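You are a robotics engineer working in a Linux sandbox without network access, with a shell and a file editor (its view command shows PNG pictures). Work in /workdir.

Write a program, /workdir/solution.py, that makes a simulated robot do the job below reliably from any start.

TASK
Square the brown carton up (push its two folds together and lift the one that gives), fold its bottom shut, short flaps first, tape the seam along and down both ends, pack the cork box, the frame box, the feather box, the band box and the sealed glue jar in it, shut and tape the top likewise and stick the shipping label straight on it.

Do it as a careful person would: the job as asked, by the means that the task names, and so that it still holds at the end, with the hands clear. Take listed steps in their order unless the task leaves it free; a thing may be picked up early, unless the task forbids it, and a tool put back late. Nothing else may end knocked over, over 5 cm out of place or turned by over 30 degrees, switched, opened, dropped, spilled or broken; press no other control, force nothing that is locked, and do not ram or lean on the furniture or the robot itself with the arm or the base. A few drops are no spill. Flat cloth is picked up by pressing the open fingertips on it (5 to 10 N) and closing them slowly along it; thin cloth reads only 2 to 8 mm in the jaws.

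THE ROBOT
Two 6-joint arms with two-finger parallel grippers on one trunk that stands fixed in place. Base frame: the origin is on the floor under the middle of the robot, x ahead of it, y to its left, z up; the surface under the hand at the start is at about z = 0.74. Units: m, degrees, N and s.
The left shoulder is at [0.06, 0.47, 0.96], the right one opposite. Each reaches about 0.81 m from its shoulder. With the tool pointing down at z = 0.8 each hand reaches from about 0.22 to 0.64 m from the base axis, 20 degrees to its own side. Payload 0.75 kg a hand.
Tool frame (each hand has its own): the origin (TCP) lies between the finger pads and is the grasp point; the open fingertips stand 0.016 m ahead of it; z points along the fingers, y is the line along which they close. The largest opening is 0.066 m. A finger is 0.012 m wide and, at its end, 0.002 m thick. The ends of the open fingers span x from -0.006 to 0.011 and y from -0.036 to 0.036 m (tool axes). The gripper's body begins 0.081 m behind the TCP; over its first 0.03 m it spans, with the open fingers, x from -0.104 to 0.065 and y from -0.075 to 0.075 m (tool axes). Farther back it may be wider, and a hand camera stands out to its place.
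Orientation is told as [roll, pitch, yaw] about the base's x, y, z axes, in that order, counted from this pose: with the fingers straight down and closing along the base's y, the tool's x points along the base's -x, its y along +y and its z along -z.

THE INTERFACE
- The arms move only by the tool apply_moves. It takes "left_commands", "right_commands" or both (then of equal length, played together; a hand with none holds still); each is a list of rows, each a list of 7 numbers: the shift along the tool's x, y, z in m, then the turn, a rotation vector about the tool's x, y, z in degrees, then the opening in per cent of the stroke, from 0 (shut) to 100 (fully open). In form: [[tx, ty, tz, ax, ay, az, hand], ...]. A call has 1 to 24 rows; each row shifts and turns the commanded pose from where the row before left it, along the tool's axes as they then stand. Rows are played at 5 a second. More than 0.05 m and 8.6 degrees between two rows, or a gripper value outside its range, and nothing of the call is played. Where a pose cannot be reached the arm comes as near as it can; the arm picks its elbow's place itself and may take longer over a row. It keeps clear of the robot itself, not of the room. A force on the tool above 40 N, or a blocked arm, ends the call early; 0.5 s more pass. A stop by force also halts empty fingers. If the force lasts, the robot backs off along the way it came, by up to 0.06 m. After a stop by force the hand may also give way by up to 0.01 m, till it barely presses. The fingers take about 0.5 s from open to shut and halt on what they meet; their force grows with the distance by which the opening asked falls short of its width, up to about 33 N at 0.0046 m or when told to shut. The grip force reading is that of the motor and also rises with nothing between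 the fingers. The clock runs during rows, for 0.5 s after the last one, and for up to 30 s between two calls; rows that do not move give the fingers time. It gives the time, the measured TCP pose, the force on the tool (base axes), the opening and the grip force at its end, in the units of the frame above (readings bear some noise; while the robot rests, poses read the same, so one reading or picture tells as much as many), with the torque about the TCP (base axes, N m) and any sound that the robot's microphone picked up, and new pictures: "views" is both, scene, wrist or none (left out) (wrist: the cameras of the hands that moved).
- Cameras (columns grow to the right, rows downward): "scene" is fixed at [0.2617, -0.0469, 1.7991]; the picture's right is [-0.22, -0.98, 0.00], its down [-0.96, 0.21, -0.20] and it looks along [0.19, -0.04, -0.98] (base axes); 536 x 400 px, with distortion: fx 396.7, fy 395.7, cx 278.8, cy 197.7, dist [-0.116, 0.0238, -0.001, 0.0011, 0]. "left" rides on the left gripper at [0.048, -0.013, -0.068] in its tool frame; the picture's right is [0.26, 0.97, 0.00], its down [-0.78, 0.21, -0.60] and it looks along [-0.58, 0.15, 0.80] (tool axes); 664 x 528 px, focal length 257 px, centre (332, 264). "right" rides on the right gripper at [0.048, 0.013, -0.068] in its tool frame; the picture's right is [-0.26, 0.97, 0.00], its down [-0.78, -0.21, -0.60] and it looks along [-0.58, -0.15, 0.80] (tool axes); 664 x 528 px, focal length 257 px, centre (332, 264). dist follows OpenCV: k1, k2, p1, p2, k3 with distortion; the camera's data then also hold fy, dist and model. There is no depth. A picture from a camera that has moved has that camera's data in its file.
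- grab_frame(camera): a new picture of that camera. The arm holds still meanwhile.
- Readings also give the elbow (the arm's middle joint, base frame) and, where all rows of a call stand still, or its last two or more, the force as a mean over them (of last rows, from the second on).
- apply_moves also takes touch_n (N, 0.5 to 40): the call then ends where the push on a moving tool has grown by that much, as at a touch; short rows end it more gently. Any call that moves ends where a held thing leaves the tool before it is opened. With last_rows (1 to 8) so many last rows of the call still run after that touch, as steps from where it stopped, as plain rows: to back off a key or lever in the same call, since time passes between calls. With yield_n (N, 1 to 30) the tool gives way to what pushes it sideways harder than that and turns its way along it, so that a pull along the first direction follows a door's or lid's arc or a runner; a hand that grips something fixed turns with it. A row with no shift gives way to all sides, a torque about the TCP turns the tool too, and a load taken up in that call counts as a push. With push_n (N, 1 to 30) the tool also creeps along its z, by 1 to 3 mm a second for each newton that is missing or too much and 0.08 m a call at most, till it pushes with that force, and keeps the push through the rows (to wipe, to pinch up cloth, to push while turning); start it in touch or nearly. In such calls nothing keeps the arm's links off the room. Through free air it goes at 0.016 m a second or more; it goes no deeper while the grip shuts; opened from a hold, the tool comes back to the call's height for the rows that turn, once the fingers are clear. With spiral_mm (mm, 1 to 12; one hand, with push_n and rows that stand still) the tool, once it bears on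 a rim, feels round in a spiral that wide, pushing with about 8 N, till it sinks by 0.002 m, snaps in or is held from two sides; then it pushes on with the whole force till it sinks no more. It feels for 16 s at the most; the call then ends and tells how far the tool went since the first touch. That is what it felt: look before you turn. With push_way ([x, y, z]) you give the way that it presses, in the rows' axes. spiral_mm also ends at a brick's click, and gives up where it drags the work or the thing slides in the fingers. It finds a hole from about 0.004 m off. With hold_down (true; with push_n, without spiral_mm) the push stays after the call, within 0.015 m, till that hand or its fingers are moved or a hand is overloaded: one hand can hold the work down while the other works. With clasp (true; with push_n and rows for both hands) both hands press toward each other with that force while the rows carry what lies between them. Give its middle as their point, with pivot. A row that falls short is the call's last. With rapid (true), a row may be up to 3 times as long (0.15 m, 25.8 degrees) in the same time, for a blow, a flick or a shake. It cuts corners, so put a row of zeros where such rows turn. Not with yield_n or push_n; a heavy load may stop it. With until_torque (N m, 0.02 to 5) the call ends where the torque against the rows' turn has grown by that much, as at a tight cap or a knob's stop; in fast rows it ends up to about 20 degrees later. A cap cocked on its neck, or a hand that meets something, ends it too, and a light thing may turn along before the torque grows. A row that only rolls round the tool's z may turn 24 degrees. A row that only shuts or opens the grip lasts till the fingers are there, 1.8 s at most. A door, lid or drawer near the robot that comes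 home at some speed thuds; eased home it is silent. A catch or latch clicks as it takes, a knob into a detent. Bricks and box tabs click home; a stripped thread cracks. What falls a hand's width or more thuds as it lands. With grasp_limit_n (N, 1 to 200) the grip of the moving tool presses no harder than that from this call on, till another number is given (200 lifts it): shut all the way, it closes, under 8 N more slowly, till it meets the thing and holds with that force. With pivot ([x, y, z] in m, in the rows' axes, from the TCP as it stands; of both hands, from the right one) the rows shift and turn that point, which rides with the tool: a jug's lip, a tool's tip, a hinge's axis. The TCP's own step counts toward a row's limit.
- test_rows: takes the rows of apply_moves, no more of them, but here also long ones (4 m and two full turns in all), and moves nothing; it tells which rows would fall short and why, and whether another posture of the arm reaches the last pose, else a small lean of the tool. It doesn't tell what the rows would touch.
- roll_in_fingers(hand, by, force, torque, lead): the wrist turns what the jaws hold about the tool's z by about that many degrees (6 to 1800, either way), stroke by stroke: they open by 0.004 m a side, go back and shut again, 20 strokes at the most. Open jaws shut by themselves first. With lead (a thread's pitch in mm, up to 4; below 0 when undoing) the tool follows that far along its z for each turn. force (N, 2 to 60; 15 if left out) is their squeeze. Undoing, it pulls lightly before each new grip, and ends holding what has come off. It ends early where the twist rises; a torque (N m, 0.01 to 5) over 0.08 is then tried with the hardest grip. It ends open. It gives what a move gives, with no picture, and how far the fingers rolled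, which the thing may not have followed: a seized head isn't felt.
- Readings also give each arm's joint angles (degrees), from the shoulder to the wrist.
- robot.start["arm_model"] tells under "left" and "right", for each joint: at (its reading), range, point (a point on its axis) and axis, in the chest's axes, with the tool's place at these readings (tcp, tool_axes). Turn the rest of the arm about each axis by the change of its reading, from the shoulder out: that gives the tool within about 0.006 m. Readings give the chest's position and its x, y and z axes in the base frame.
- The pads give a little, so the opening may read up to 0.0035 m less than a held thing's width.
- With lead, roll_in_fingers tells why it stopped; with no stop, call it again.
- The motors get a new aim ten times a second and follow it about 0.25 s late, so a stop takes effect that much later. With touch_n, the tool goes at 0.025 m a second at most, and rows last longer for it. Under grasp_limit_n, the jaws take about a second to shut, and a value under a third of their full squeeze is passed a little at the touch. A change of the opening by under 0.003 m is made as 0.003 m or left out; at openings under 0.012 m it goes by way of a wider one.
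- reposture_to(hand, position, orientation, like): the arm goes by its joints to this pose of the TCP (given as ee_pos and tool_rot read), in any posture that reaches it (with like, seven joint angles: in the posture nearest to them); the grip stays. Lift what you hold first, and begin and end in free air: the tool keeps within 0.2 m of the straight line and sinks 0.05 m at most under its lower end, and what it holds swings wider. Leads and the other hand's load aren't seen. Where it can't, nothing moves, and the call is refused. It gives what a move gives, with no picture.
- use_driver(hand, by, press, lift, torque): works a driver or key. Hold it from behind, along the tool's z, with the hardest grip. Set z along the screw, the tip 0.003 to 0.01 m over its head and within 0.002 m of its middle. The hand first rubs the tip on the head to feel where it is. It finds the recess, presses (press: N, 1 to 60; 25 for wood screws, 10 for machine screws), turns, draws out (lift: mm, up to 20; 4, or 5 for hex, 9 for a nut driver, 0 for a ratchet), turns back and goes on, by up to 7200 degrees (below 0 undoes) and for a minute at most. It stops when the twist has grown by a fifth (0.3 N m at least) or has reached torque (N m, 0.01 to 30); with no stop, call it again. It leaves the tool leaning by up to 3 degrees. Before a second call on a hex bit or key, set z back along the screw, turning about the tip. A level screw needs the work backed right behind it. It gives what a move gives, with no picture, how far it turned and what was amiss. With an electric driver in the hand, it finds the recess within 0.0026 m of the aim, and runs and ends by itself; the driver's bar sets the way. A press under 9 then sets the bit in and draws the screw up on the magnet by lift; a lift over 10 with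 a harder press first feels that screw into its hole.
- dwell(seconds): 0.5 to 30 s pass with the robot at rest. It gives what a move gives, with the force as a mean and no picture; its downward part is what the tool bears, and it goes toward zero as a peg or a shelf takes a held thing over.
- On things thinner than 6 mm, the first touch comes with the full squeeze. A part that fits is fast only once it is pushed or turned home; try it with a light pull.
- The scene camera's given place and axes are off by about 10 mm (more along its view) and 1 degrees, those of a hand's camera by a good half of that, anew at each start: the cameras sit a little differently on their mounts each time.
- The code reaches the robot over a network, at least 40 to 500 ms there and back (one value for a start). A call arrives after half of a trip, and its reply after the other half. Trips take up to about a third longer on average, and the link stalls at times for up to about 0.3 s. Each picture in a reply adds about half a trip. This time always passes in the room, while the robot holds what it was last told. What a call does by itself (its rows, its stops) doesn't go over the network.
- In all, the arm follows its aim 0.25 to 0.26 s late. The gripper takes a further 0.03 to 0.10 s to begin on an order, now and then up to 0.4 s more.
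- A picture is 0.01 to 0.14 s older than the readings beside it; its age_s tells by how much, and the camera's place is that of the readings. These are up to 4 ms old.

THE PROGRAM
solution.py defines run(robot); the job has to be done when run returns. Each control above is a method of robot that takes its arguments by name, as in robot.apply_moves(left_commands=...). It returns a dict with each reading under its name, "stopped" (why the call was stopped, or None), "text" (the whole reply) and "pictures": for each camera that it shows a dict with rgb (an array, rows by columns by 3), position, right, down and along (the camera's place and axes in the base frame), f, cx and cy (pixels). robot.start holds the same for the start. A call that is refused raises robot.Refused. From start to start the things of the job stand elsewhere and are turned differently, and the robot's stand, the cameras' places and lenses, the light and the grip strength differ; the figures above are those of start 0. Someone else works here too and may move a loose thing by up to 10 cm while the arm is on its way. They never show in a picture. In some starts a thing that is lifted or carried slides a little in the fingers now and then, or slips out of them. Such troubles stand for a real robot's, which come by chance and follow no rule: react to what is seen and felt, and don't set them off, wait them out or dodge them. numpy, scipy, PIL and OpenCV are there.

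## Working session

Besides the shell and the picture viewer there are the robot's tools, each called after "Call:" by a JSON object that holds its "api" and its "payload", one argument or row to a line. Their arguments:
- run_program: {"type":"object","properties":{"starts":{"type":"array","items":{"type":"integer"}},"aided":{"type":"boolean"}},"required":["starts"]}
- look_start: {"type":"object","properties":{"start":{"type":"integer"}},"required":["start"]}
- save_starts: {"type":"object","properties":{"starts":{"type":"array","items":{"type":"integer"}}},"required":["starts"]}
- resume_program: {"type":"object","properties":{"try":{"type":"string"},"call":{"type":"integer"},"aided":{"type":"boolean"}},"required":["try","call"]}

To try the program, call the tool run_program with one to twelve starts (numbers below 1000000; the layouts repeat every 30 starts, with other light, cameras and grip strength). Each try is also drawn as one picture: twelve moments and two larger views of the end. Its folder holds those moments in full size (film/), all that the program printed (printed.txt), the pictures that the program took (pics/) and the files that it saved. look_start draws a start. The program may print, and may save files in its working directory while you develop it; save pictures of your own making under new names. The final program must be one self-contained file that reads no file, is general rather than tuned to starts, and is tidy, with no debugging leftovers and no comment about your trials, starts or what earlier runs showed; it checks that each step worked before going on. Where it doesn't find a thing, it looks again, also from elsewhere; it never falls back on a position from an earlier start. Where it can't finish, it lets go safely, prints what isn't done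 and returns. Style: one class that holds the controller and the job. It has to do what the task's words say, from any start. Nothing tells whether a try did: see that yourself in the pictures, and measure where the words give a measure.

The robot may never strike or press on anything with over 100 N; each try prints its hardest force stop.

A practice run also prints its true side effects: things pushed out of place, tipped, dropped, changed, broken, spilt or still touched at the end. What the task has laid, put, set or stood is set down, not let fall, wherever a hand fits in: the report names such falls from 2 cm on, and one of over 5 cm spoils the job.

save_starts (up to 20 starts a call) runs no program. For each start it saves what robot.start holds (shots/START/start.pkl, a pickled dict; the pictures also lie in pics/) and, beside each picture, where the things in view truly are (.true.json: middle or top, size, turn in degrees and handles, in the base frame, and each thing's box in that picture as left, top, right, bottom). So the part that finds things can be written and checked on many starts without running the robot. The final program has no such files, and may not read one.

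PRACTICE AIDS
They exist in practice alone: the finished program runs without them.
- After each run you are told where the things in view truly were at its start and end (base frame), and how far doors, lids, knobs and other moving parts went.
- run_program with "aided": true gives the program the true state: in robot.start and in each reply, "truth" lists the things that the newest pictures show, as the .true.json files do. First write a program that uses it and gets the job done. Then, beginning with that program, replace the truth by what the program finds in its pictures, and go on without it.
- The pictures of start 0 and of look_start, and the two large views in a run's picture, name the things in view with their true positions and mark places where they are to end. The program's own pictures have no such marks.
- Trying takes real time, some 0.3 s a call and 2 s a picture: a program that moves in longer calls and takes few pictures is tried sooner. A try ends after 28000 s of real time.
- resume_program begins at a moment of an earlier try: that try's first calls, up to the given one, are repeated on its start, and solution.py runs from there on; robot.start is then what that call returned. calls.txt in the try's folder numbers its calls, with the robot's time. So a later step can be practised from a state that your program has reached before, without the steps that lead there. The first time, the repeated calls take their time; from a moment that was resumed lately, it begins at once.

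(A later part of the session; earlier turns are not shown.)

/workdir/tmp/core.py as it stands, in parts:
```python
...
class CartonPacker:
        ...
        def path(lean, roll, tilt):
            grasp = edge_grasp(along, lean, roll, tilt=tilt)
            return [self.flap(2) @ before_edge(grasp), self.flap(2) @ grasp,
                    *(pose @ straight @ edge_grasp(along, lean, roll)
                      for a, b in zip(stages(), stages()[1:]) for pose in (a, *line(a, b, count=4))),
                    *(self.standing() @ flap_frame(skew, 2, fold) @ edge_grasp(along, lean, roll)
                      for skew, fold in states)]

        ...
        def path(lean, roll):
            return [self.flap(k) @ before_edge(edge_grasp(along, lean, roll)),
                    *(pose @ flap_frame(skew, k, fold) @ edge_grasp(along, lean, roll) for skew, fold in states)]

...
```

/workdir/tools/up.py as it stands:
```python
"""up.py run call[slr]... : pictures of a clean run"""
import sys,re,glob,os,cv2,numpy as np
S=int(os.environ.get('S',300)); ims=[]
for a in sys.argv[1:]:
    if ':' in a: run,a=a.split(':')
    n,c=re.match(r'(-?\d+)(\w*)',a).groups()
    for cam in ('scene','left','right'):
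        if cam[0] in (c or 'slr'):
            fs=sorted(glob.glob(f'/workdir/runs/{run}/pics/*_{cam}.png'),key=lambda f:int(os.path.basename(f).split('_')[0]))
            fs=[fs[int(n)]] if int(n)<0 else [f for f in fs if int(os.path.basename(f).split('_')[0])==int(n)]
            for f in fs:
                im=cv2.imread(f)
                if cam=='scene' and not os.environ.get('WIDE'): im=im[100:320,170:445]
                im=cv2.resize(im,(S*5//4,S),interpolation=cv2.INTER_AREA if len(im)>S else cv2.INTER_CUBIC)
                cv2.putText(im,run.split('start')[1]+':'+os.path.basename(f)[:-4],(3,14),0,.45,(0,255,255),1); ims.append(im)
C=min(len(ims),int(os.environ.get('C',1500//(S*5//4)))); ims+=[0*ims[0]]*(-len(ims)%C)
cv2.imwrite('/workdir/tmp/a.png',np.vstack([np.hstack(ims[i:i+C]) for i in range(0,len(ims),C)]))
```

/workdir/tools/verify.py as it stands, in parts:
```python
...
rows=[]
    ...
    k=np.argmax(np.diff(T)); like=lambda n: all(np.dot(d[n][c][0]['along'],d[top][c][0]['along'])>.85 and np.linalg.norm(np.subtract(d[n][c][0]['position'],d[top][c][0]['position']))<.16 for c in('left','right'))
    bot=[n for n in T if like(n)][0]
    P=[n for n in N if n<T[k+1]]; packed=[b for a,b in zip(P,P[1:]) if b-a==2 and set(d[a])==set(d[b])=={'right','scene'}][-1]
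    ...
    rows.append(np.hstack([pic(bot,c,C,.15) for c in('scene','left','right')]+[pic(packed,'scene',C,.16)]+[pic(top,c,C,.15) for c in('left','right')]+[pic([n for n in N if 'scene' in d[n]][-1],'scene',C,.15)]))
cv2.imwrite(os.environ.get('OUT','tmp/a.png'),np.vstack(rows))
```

View /workdir/tmp/a.png

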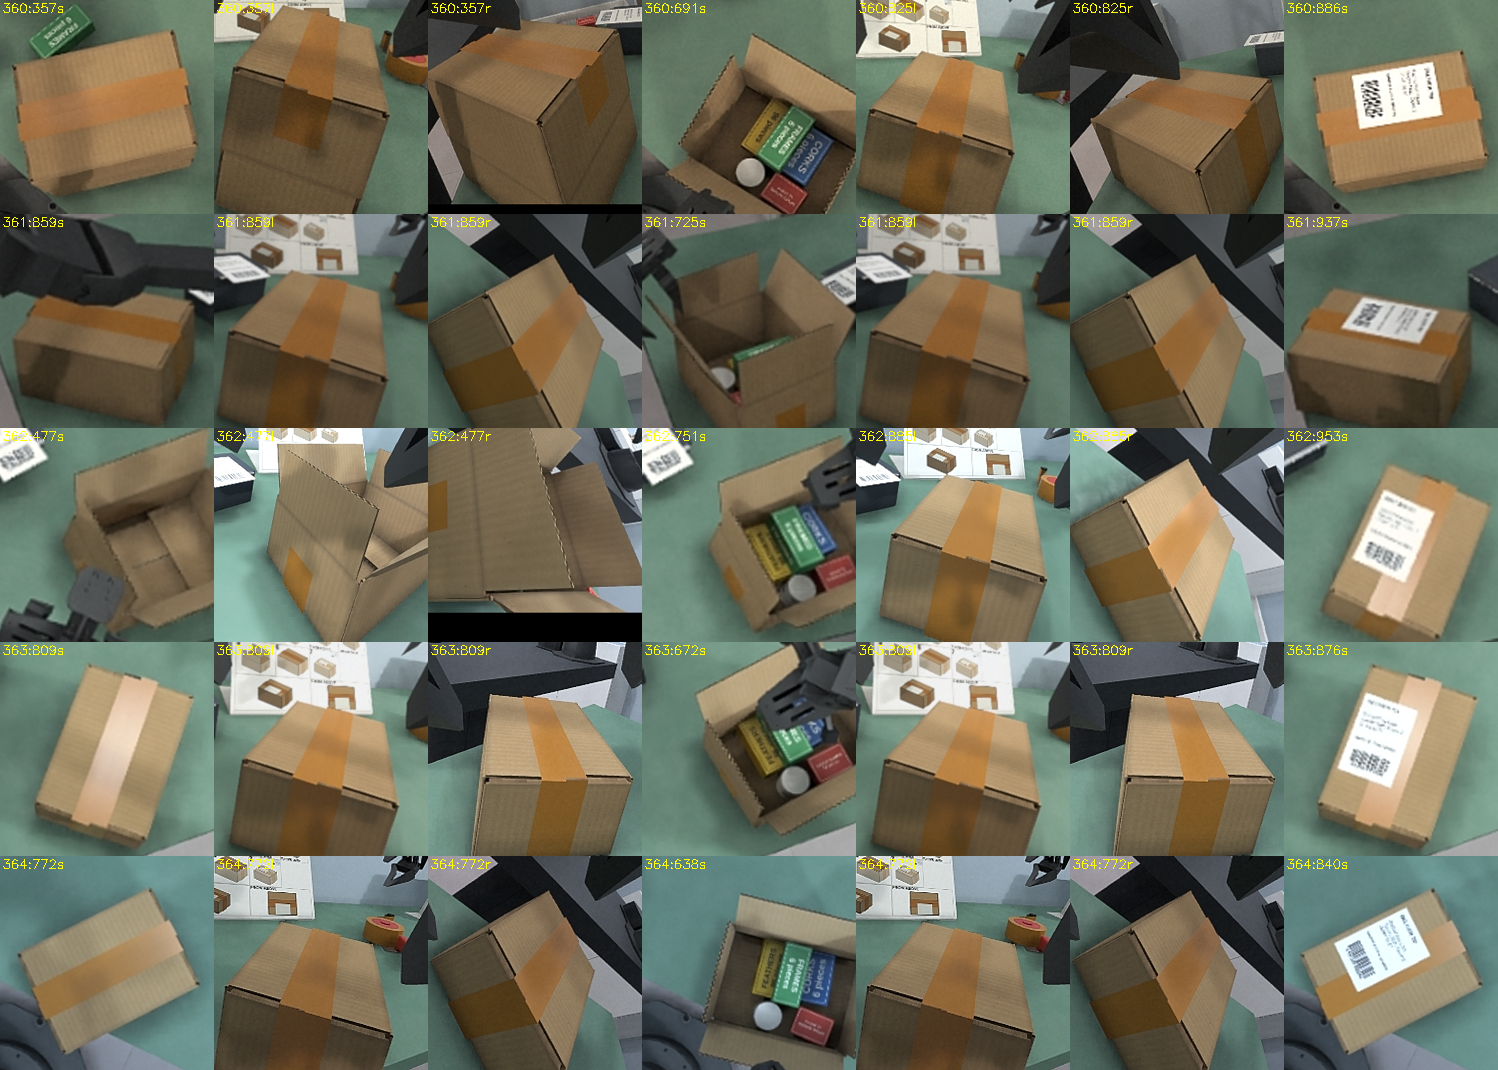

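View /workdir/tmp/b.png

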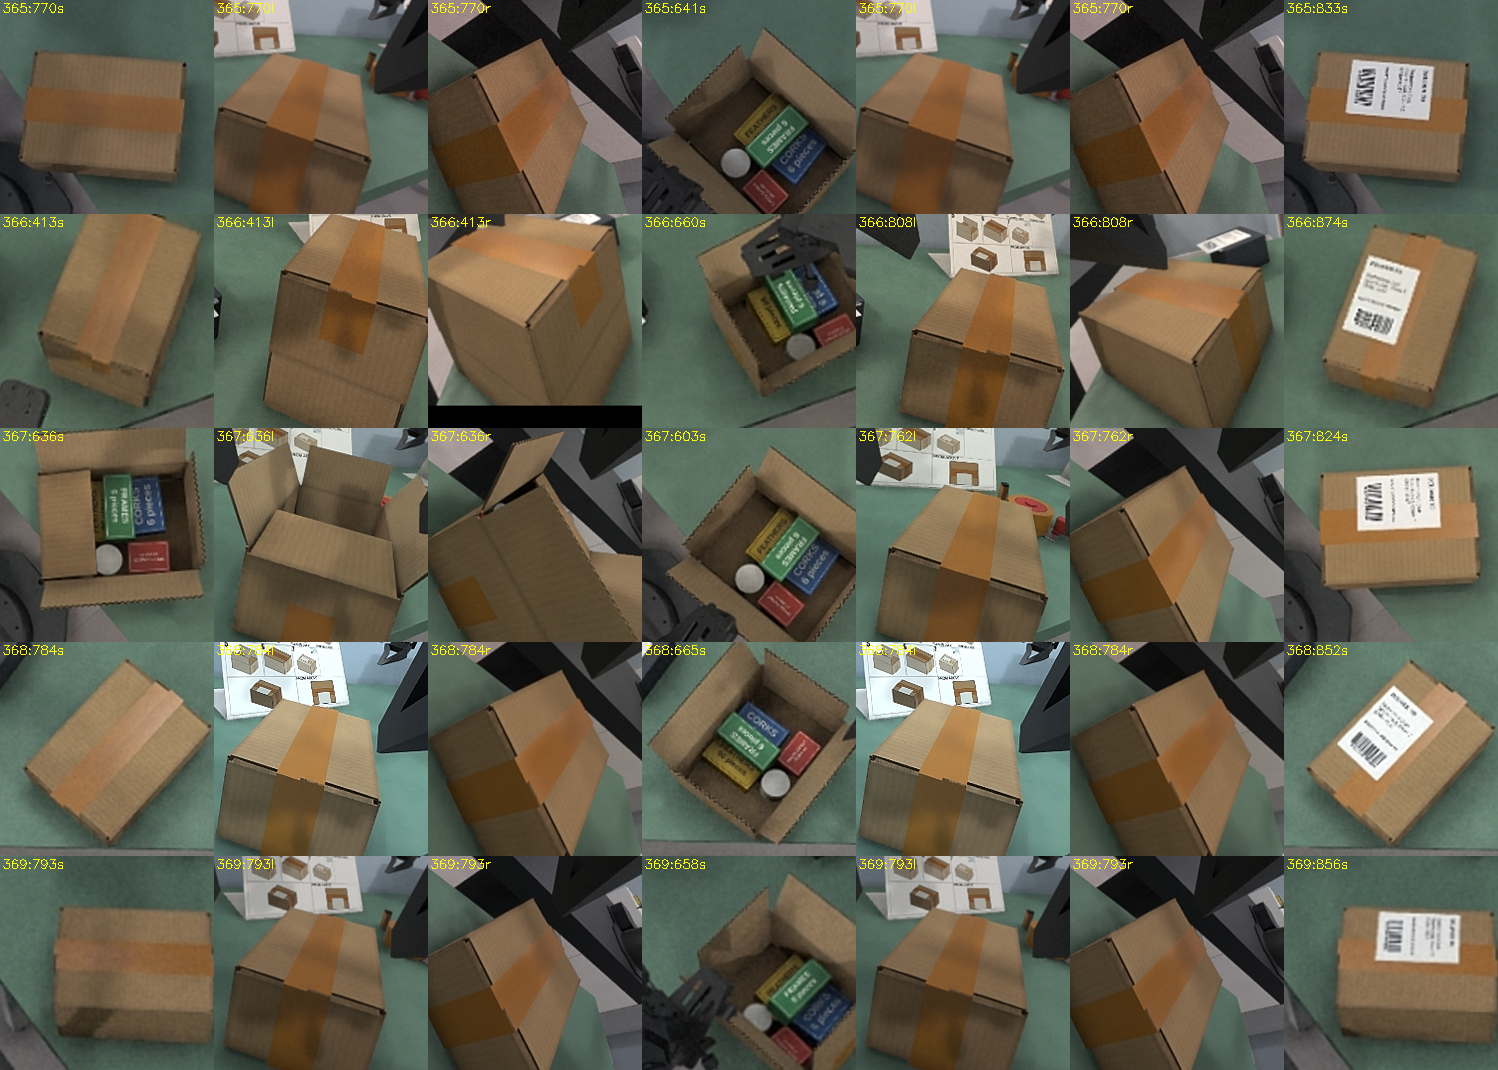

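```bash
cd /workdir && python3 - <<'E'
s=open('tools/verify.py').read()
s=s.replace("bot=[n for n in T if like(n)][0]","bot=[e for a,b,c,e in zip(N,N[1:],N[2:],N[3:]) if b-a>22 and e in T and set(d[b])==set(d[c])=={'right','scene'}][0]")
s=s.replace("cv2.imwrite(os.environ.get('OUT','tmp/a.png'),np.vstack(rows))","if os.environ.get('BOT'): rows=[np.hstack([a[:,:642],b[:,:642]]) for a,b in zip(rows[::2],rows[1::2])]\ncv2.imwrite(os.environ.get('OUT','tmp/a.png'),np.vstack(rows))")
open('tools/verify.py','w').write(s)
E
BOT=1 OUT=tmp/b.png python3 tools/verify.py 131 360 361 362 363 364 365 366 367 368 369
python3 - <<'E'
import glob,os,collections
for s in (364,):
    d=collections.defaultdict(str)
    for f in sorted(glob.glob(f'runs/131_start{s}/pics/*.json')):
        n,c=os.path.basename(f)[:-5].split('_'); d[int(n)]+=c[0]
    print(' '.join(f"{n}{v}" for n,v in sorted(d.items()) if n>80))
E
ls runs/131_start361/pics | grep -E "^7[2-6].*png" | tr '\n' ' '
```

```text
83r 85s 88s 92ls 95l 102ls 108ls 110s 112rs 122rs 125s 129lrs 137lrs 144ls 157rs 161rs 174lrs 176ls 190lrs 195rs 196rs 199rs 205ls 218lrs 224ls 229rs 239lrs 242lrs 257lrs 260rs 263r 269ls 270lrs 280ls 312rs 321s 323lrs 325l 328l 331r 334r 337r 340s 344lrs 348s 355lrs 364lrs 367lrs 377lrs 385rs 397ls 410rs 411s 414ls 417l 423ls 429ls 430s 435rs 438r 445rs 448r 453rs 455s 458ls 461l 467ls 473ls 474s 479rs 482r 489rs 492r 497rs 499s 502ls 505l 511ls 517ls 518s 523rs 526r 534rs 537r 542rs 544s 548ls 551l 559ls 565ls 566s 571rs 574r 582rs 585r 590rs 592s 596ls 599l 605ls 611ls 612s 617rs 620r 626rs 629r 634rs 636rs 638rs 646rs 649rs 655ls 667lrs 673ls 678rs 689lrs 694lrs 708lrs 710rs 713r 720ls 721lrs 731ls 760rs 766rs 772lrs 773s 780ls 790rs 792rs 837r 840s
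721_right.png 721_scene.png 723_right.png 723_scene.png 725_right.png 725_scene.png 733_right.png 733_scene.png 736_right.png 736_scene.png 742_left.png 742_scene.png 753_left.png 753_right.png 753_scene.png 758_left.png 758_scene.png 764_right.png 764_scene.png 
```

View /workdir/tmp/b.png

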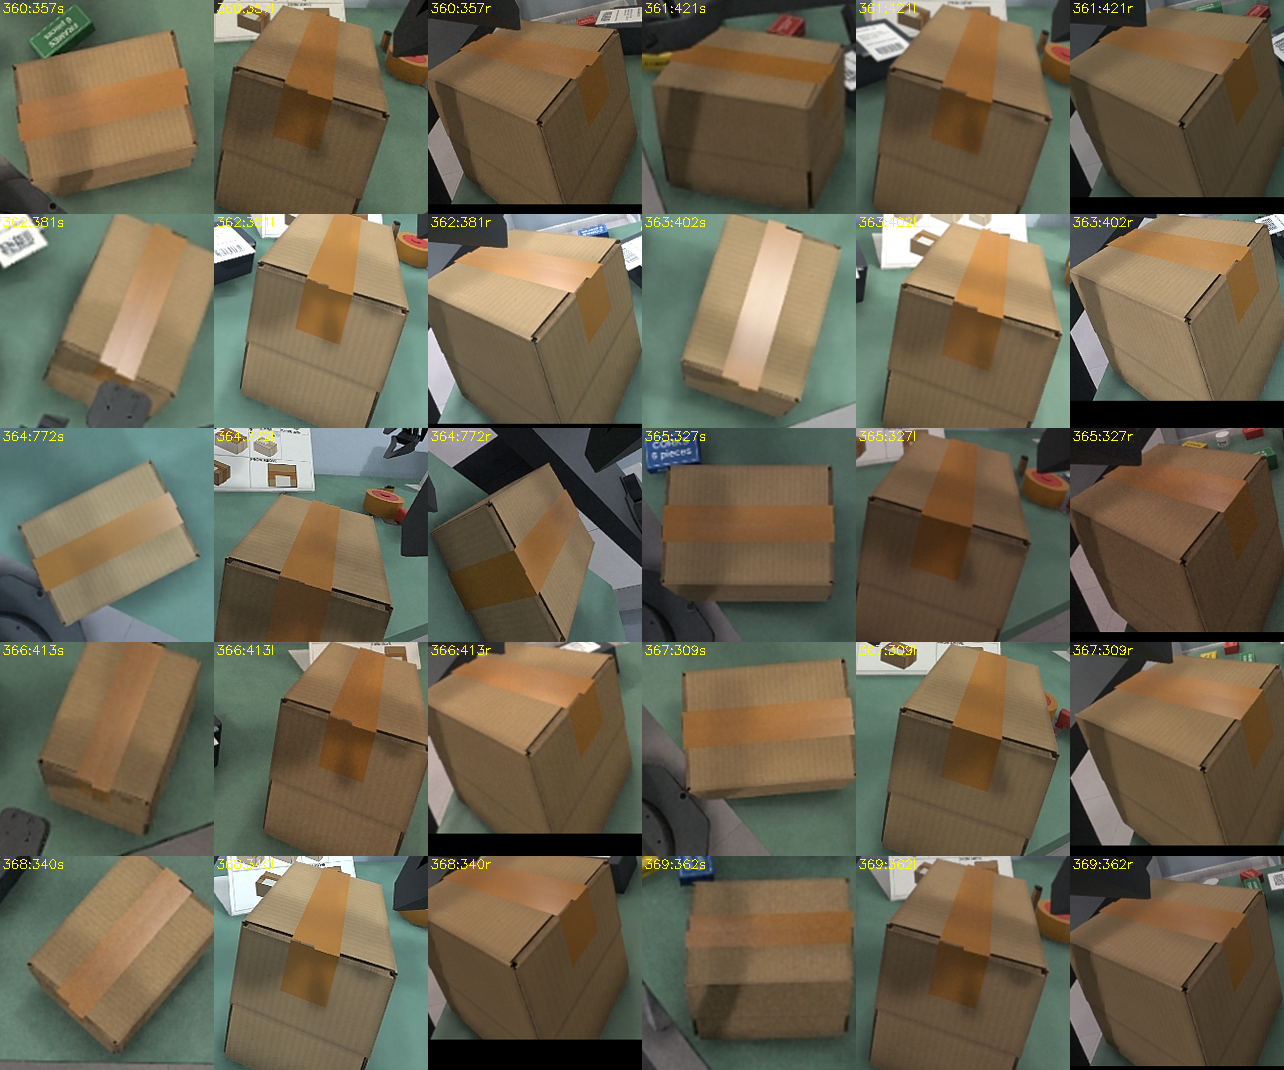

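```bash
cd /workdir && WIDE=1 S=240 C=5 python3 tools/up.py 131_start363:299r 313s 315r 332s 339r 131_start364:312r 312s 321s 323r 340s 344l 344r 344s 131_start361:723r 725r
```

```text
(no output)
```

View /workdir/tmp/a.png

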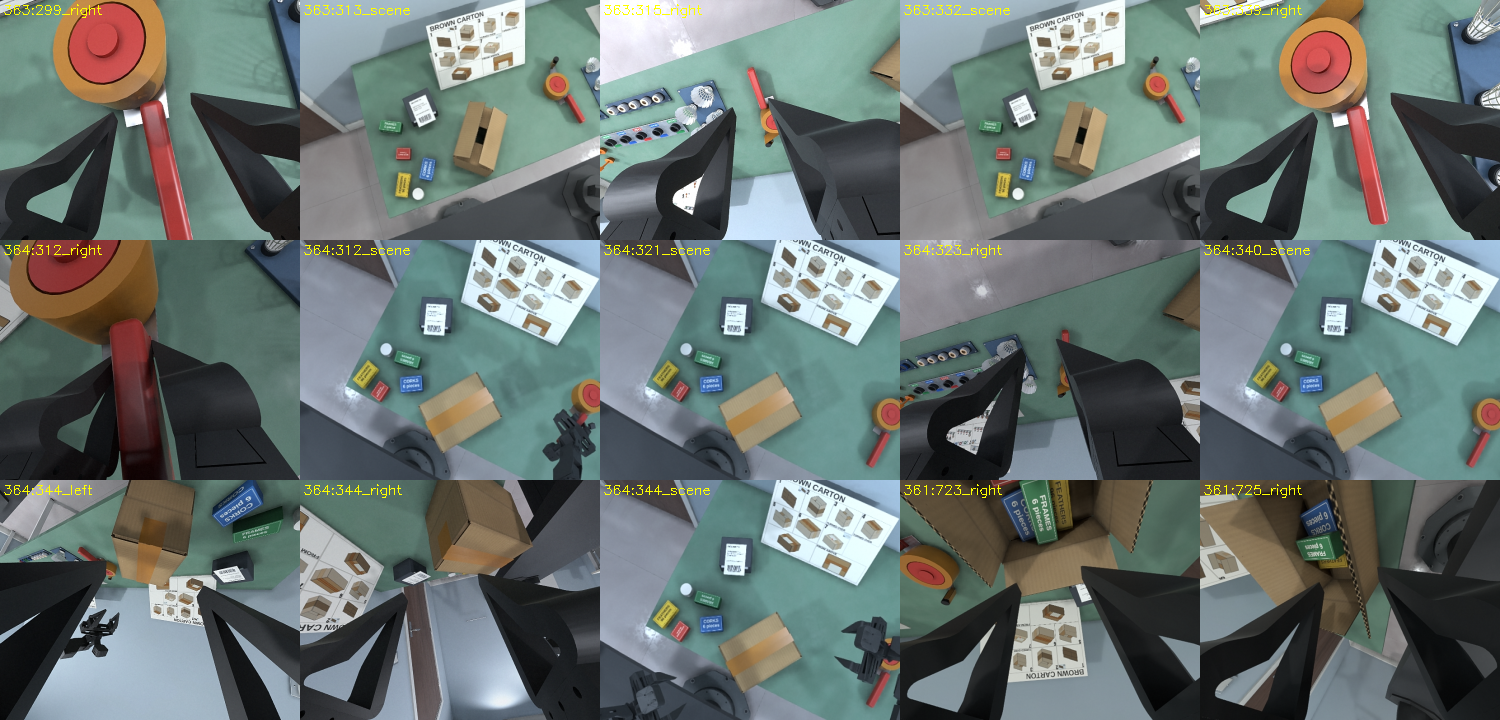

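```bash
cd /workdir && cat src/76_pack.py; grep -n "SLOTS" -A4 src/20_shapes.py; cat src/00_head.py
```

```text
    # ------------------------------------------------------------------ turning over and packing

    def clasping(self, pose, slopes=(0, 0), gap=0.0):
        """Both hands at the carton's ends; only fingertips that meet them about level have any hold."""
        return {hand: pose @ tip_at((-side * (END + gap), 0.038, -0.025),
                                    axes(side * X, side * vec(0, -1, -0.3)) @ turn(Y, slope))
                for (hand, side), slope in zip(SIDE.items(), slopes)}

    def clasp(self, way, slopes, push):
        """Both hands clasp the upturned carton by its ends and lead it through poses."""
        def carry(poses, force):
            self.play(self.clasping(np.array(poses), slopes),
                      {hand: side * force * poses[-1][:3, 0] for hand, side in SIDE.items()})

        for hand, pose in self.clasping(self.place[CARTON], slopes, 0.03).items():
            self.move(hand, pose, 0.053, -SIDE[hand])
        if self.see(CARTON) > 0.015:
            return
        start = self.place[CARTON]
        self.go_both(self.clasping(start, slopes, 0.012))
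        self.trim(*HANDS)
        self.go_both(self.clasping(start, slopes), 0.003)
        carry([start] * 5, push)
        carry(line(raised(start, 0.006), way[0], 0.006, 2), push)
        self.trace('clasp')
        carry(way, push)
        carry([way[-1]] * 5, 0)
        self.place[CARTON] = way[-1]
        self.go_both(self.clasping(way[-1], slopes, 0.03), 0.006)
        self.see(CARTON)

    def tipped(self, spot, angle, lift=0.0):
        return raised(spot @ self.resting(turn(X, 180 - angle)), lift)

    def plan_tipping(self):
        """A spot where the hands can tip the carton clear of the gun and the feeder, and the room that they take."""
        plans = []
        for x, y, yaw in itertools.product((0.03, 0.01, -0.01), np.arange(-0.06, 0.07, 0.02), (0, -8, 8)):
            spot = shift((*(WORK_SPOT + (x, y)), 0)) @ turn(Z, yaw - 72)
            holds = [self.clasping(self.tipped(spot, angle), gap=gap)
                     for angle, gap in itertools.product((0, 45, 90), (0, 0.03))]
            margin = min(self.choose(hand, [[hold[hand] for hold in holds]], 0, 0.053, (CARTON, *HANDS, *GOODS),
                                     -side, 10)[1] for hand, side in SIDE.items())
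            room = [box for hold in holds for pose in hold.values() for box in self.hand_room(pose, 0.053)]
            room += [*self.work_room(), *self.tipped(spot, 90) @ self.body(CARTON)]
            cost = 50 * np.hypot(x - 0.03, y) + 0.2 * abs(yaw) + 3 * len(self.in_the_way(room))
            plans.append((cost - margin, spot, room))
        return min(plans, key=first)[1:]

    def tip_over(self):
        """Lays the upturned carton on its side, after turning it to where the hands can grip its ends squarely."""
        spot, room = self.plan_tipping()
        if self.in_the_way(room):
            self.make_room(room)
        if norm(between(self.place[CARTON], self.tipped(spot, 0))[3:]) > 6:
            self.clasp([self.tipped(spot, 0, lift) for lift in (0.006, 0.003, 0)], (10, 30), 16)
        else:
            self.clasp([*(self.tipped(spot, angle, min(0.006 + angle / 1000, 0.015)) for angle in range(0, 91, 3)),
                        *(self.tipped(spot, 90, lift) for lift in (0.011, 0.007, 0.003, 0))], (0, 0), 18)

    def turn_over(self):
        """Turns the carton the right way up in two quarter turns, and spreads its long flaps."""
        if self.bends[1] > 45:
            self.place[CARTON] = self.place[CARTON] @ turn(Y, 180)
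            self.bends = np.repeat([180 - self.bends[0], 0, 90], [1, 4, 4])
        self.park(*HANDS)
        self.review()
        for _ in range(6):
            if self.place[CARTON][2, 2] < -0.5:
                self.tip_over()
        if self.place[CARTON][2, 2] < -0.5:
            raise RuntimeError('the carton does not tip over')
        self.park(LEFT)
        pose, states = raised(self.standing(), 0.015), np.linspace((90, 0), (90, -58), 8)
        grasps = {RIGHT: self.stand_up(0, states), LEFT: self.flap_grasp(LEFT, 0.04, pose, states)}
        self.take_flap(LEFT, grasps[LEFT], HANGING)
        self.spread_flaps(pose, grasps, -58)
        self.set_down(self.standing(PACKING_SPOT, PACKING_YAW), grasps[RIGHT])
        if self.bends[[1, 3]].max() > -22:
            raise RuntimeError('the long flaps do not stay spread')

    def slot(self, name, height=0.0):
        """The pose of one of the goods at a height over its place in the carton; it leans so that the hand fits in."""
        x, y, layer, yaw = SLOTS[name]
        x, y = x * np.interp(height, (0.05, 0.09), (1, 0.3)), y * np.interp(height, (0.05, 0.09), (1, 0.8))
        floor = BOARD / 2 - SHORT_HINGE + layer + SIZES[name][2] / 2
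        return self.place[CARTON] @ shift((x, y, floor + height)) @ turn(Y, -170 * x) @ turn(Z, yaw)

    def packing_grasps(self, name):
        """The grasp with which the right hand gets one of the goods to its place, for each of its like sides."""
        _, y, _, yaw = SLOTS[name]
        azimuth = 90 * np.sign(y) - yaw

        def grasp(slope, depth, beyond):
            return tip_at((SIZES[name][2] / 2 - depth) * Z + beyond * heading(azimuth), pointing(azimuth, slope))

        beyonds = (0.002,) if name == JAR else (0.003, 0.009)
        hold = self.best(RIGHT, itertools.product((76, 72, 68, 64), (0.019, 0.016, 0.013), beyonds),
                         lambda *hold: [self.slot(name, up) @ grasp(*hold) for up in (0, 0.02, 0.05, 0.18)],
                         lambda slope, depth, beyond: 200 * (beyond - 2 * depth), skip=[name], opening=0.06, enough=7)
        return turn(Z, np.arange(0, 360, 20 if name == JAR else 180)) @ grasp(*hold)

    def stow(self, name):
        """Sets the held thing down in the carton."""
        self.move(RIGHT, self.holding_at(RIGHT, self.slot(name, 0.18)))
        self.see(CARTON, ('scene', RIGHT), STANDING)
        self.go(RIGHT, self.holding_at(RIGHT, self.slot(name, 0.17)))
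        self.go(RIGHT, self.holding_at(RIGHT, self.slot(name, 0.09)), 0.015)
        self.check_grip(RIGHT)
        self.trim(RIGHT)
        way = [self.holding_at(RIGHT, self.slot(name, height)) for height in np.linspace(0.09, 0, 19)]
        self.play({RIGHT: way})
        self.trace('down', name)
        if self.lag(RIGHT)[2] < 0.012:
            self.let_go(RIGHT, self.gap(RIGHT) + 0.009)
        self.play({RIGHT: way[::-1]})
        share = self.fit(name, self.look('scene', RIGHT), self.slot(name), INSIDE)[0]
        self.trace('fit %.2f' % share, name)
        self.go_by(RIGHT, 0.1 * Z)
        if self.holds(name) or share < 0.25:
            raise RuntimeError(f'the {name} has not got to its place in the carton')
        self.packed.append(name)

    def in_carton(self, name):
        return (np.abs(between(self.place[CARTON], self.place[name])[:2]) < (LENGTH / 2, WIDTH / 2)).all()

    def pack(self, name):
        """Packs one of the goods; one that the right hand cannot take as it lies is brought nearer first."""
        width = SIZES[name][0 if SLOTS[name][3] == 0 else 1]
        for _ in range(7):
            self.shift_carton(PACKING_SPOT, PACKING_YAW, 0.03)
            self.review()
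            grasps = self.packing_grasps(name)
            margins = self.margins(RIGHT, self.place[name] @ grasps, [name, LEFT])
            if margins.max() >= 3:
                self.park(LEFT)
                if self.pick(RIGHT, name, grasps[margins.argmax()], width):
                    self.held[RIGHT] = name, np.linalg.inv(grasps[0])
                    return self.stow(name)
            elif self.in_carton(name):
                return self.packed.append(name)
            elif not any(self.ferry(name, HANDOVER, [], onward) for onward in (grasps, None)):
                around = [block(self.place[name][:3, 3], (0.26, 0.26, 0.1))]
                if not any(self.ferry(other, SIDING, around) for other in self.in_the_way(around) if other != name):
                    break
        raise RuntimeError(f'the {name} cannot be taken to the carton')
137:SLOTS = {CORKS: (-0.032, -0.031, 0, 90), FEATHERS: (0.03, -0.029, 0, 90), BANDS: (-0.033, 0.049, 0, 0),
138-         JAR: (0.024, 0.05, 0, 0), FRAMES: (0, -0.024, 0.029, 90)}
139-# Where goods are put to be out of the way, and where the left hand leaves them for the right one.
140-SIDING, HANDOVER = vec(0.38, 0.16), vec(0.36, 0.02)
141-# Where a fallen gun is laid to be taken anew.
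"""Squares a flat carton up, tapes its bottom, packs it, tapes its top and labels it.

Lengths are in metres, angles in degrees, forces in newtons; poses are 4 x 4 matrices in the base frame.
"""
import functools
import itertools
import re

import cv2
import numpy as np
from scipy import sparse
from scipy.sparse.csgraph import connected_components
from scipy.spatial.transform import Rotation

LEFT, RIGHT = HANDS = ('left', 'right')
SIDE, OTHER = {LEFT: 1, RIGHT: -1}, {LEFT: RIGHT, RIGHT: LEFT}
X, Y, Z = np.eye(3)

# The arms.
UPPER_ARM, FOREARM, HAND, ELBOW_OFFSET = 0.30585, 0.3, 0.1997, 11.228
LIMITS = np.array([[-175, -104, 2, -175, -105, -175], [175, 70, 178, 175, 126, 175]])
STIFFNESS = np.array([3.3, 4.6, 6.0, 1.1, 3.0, 0.35])  # N m per degree
STROKE = 0.066
FINGER_SPHERES = 20
FINGERTIP = np.array([0.004, 0.0, 0.016])
```

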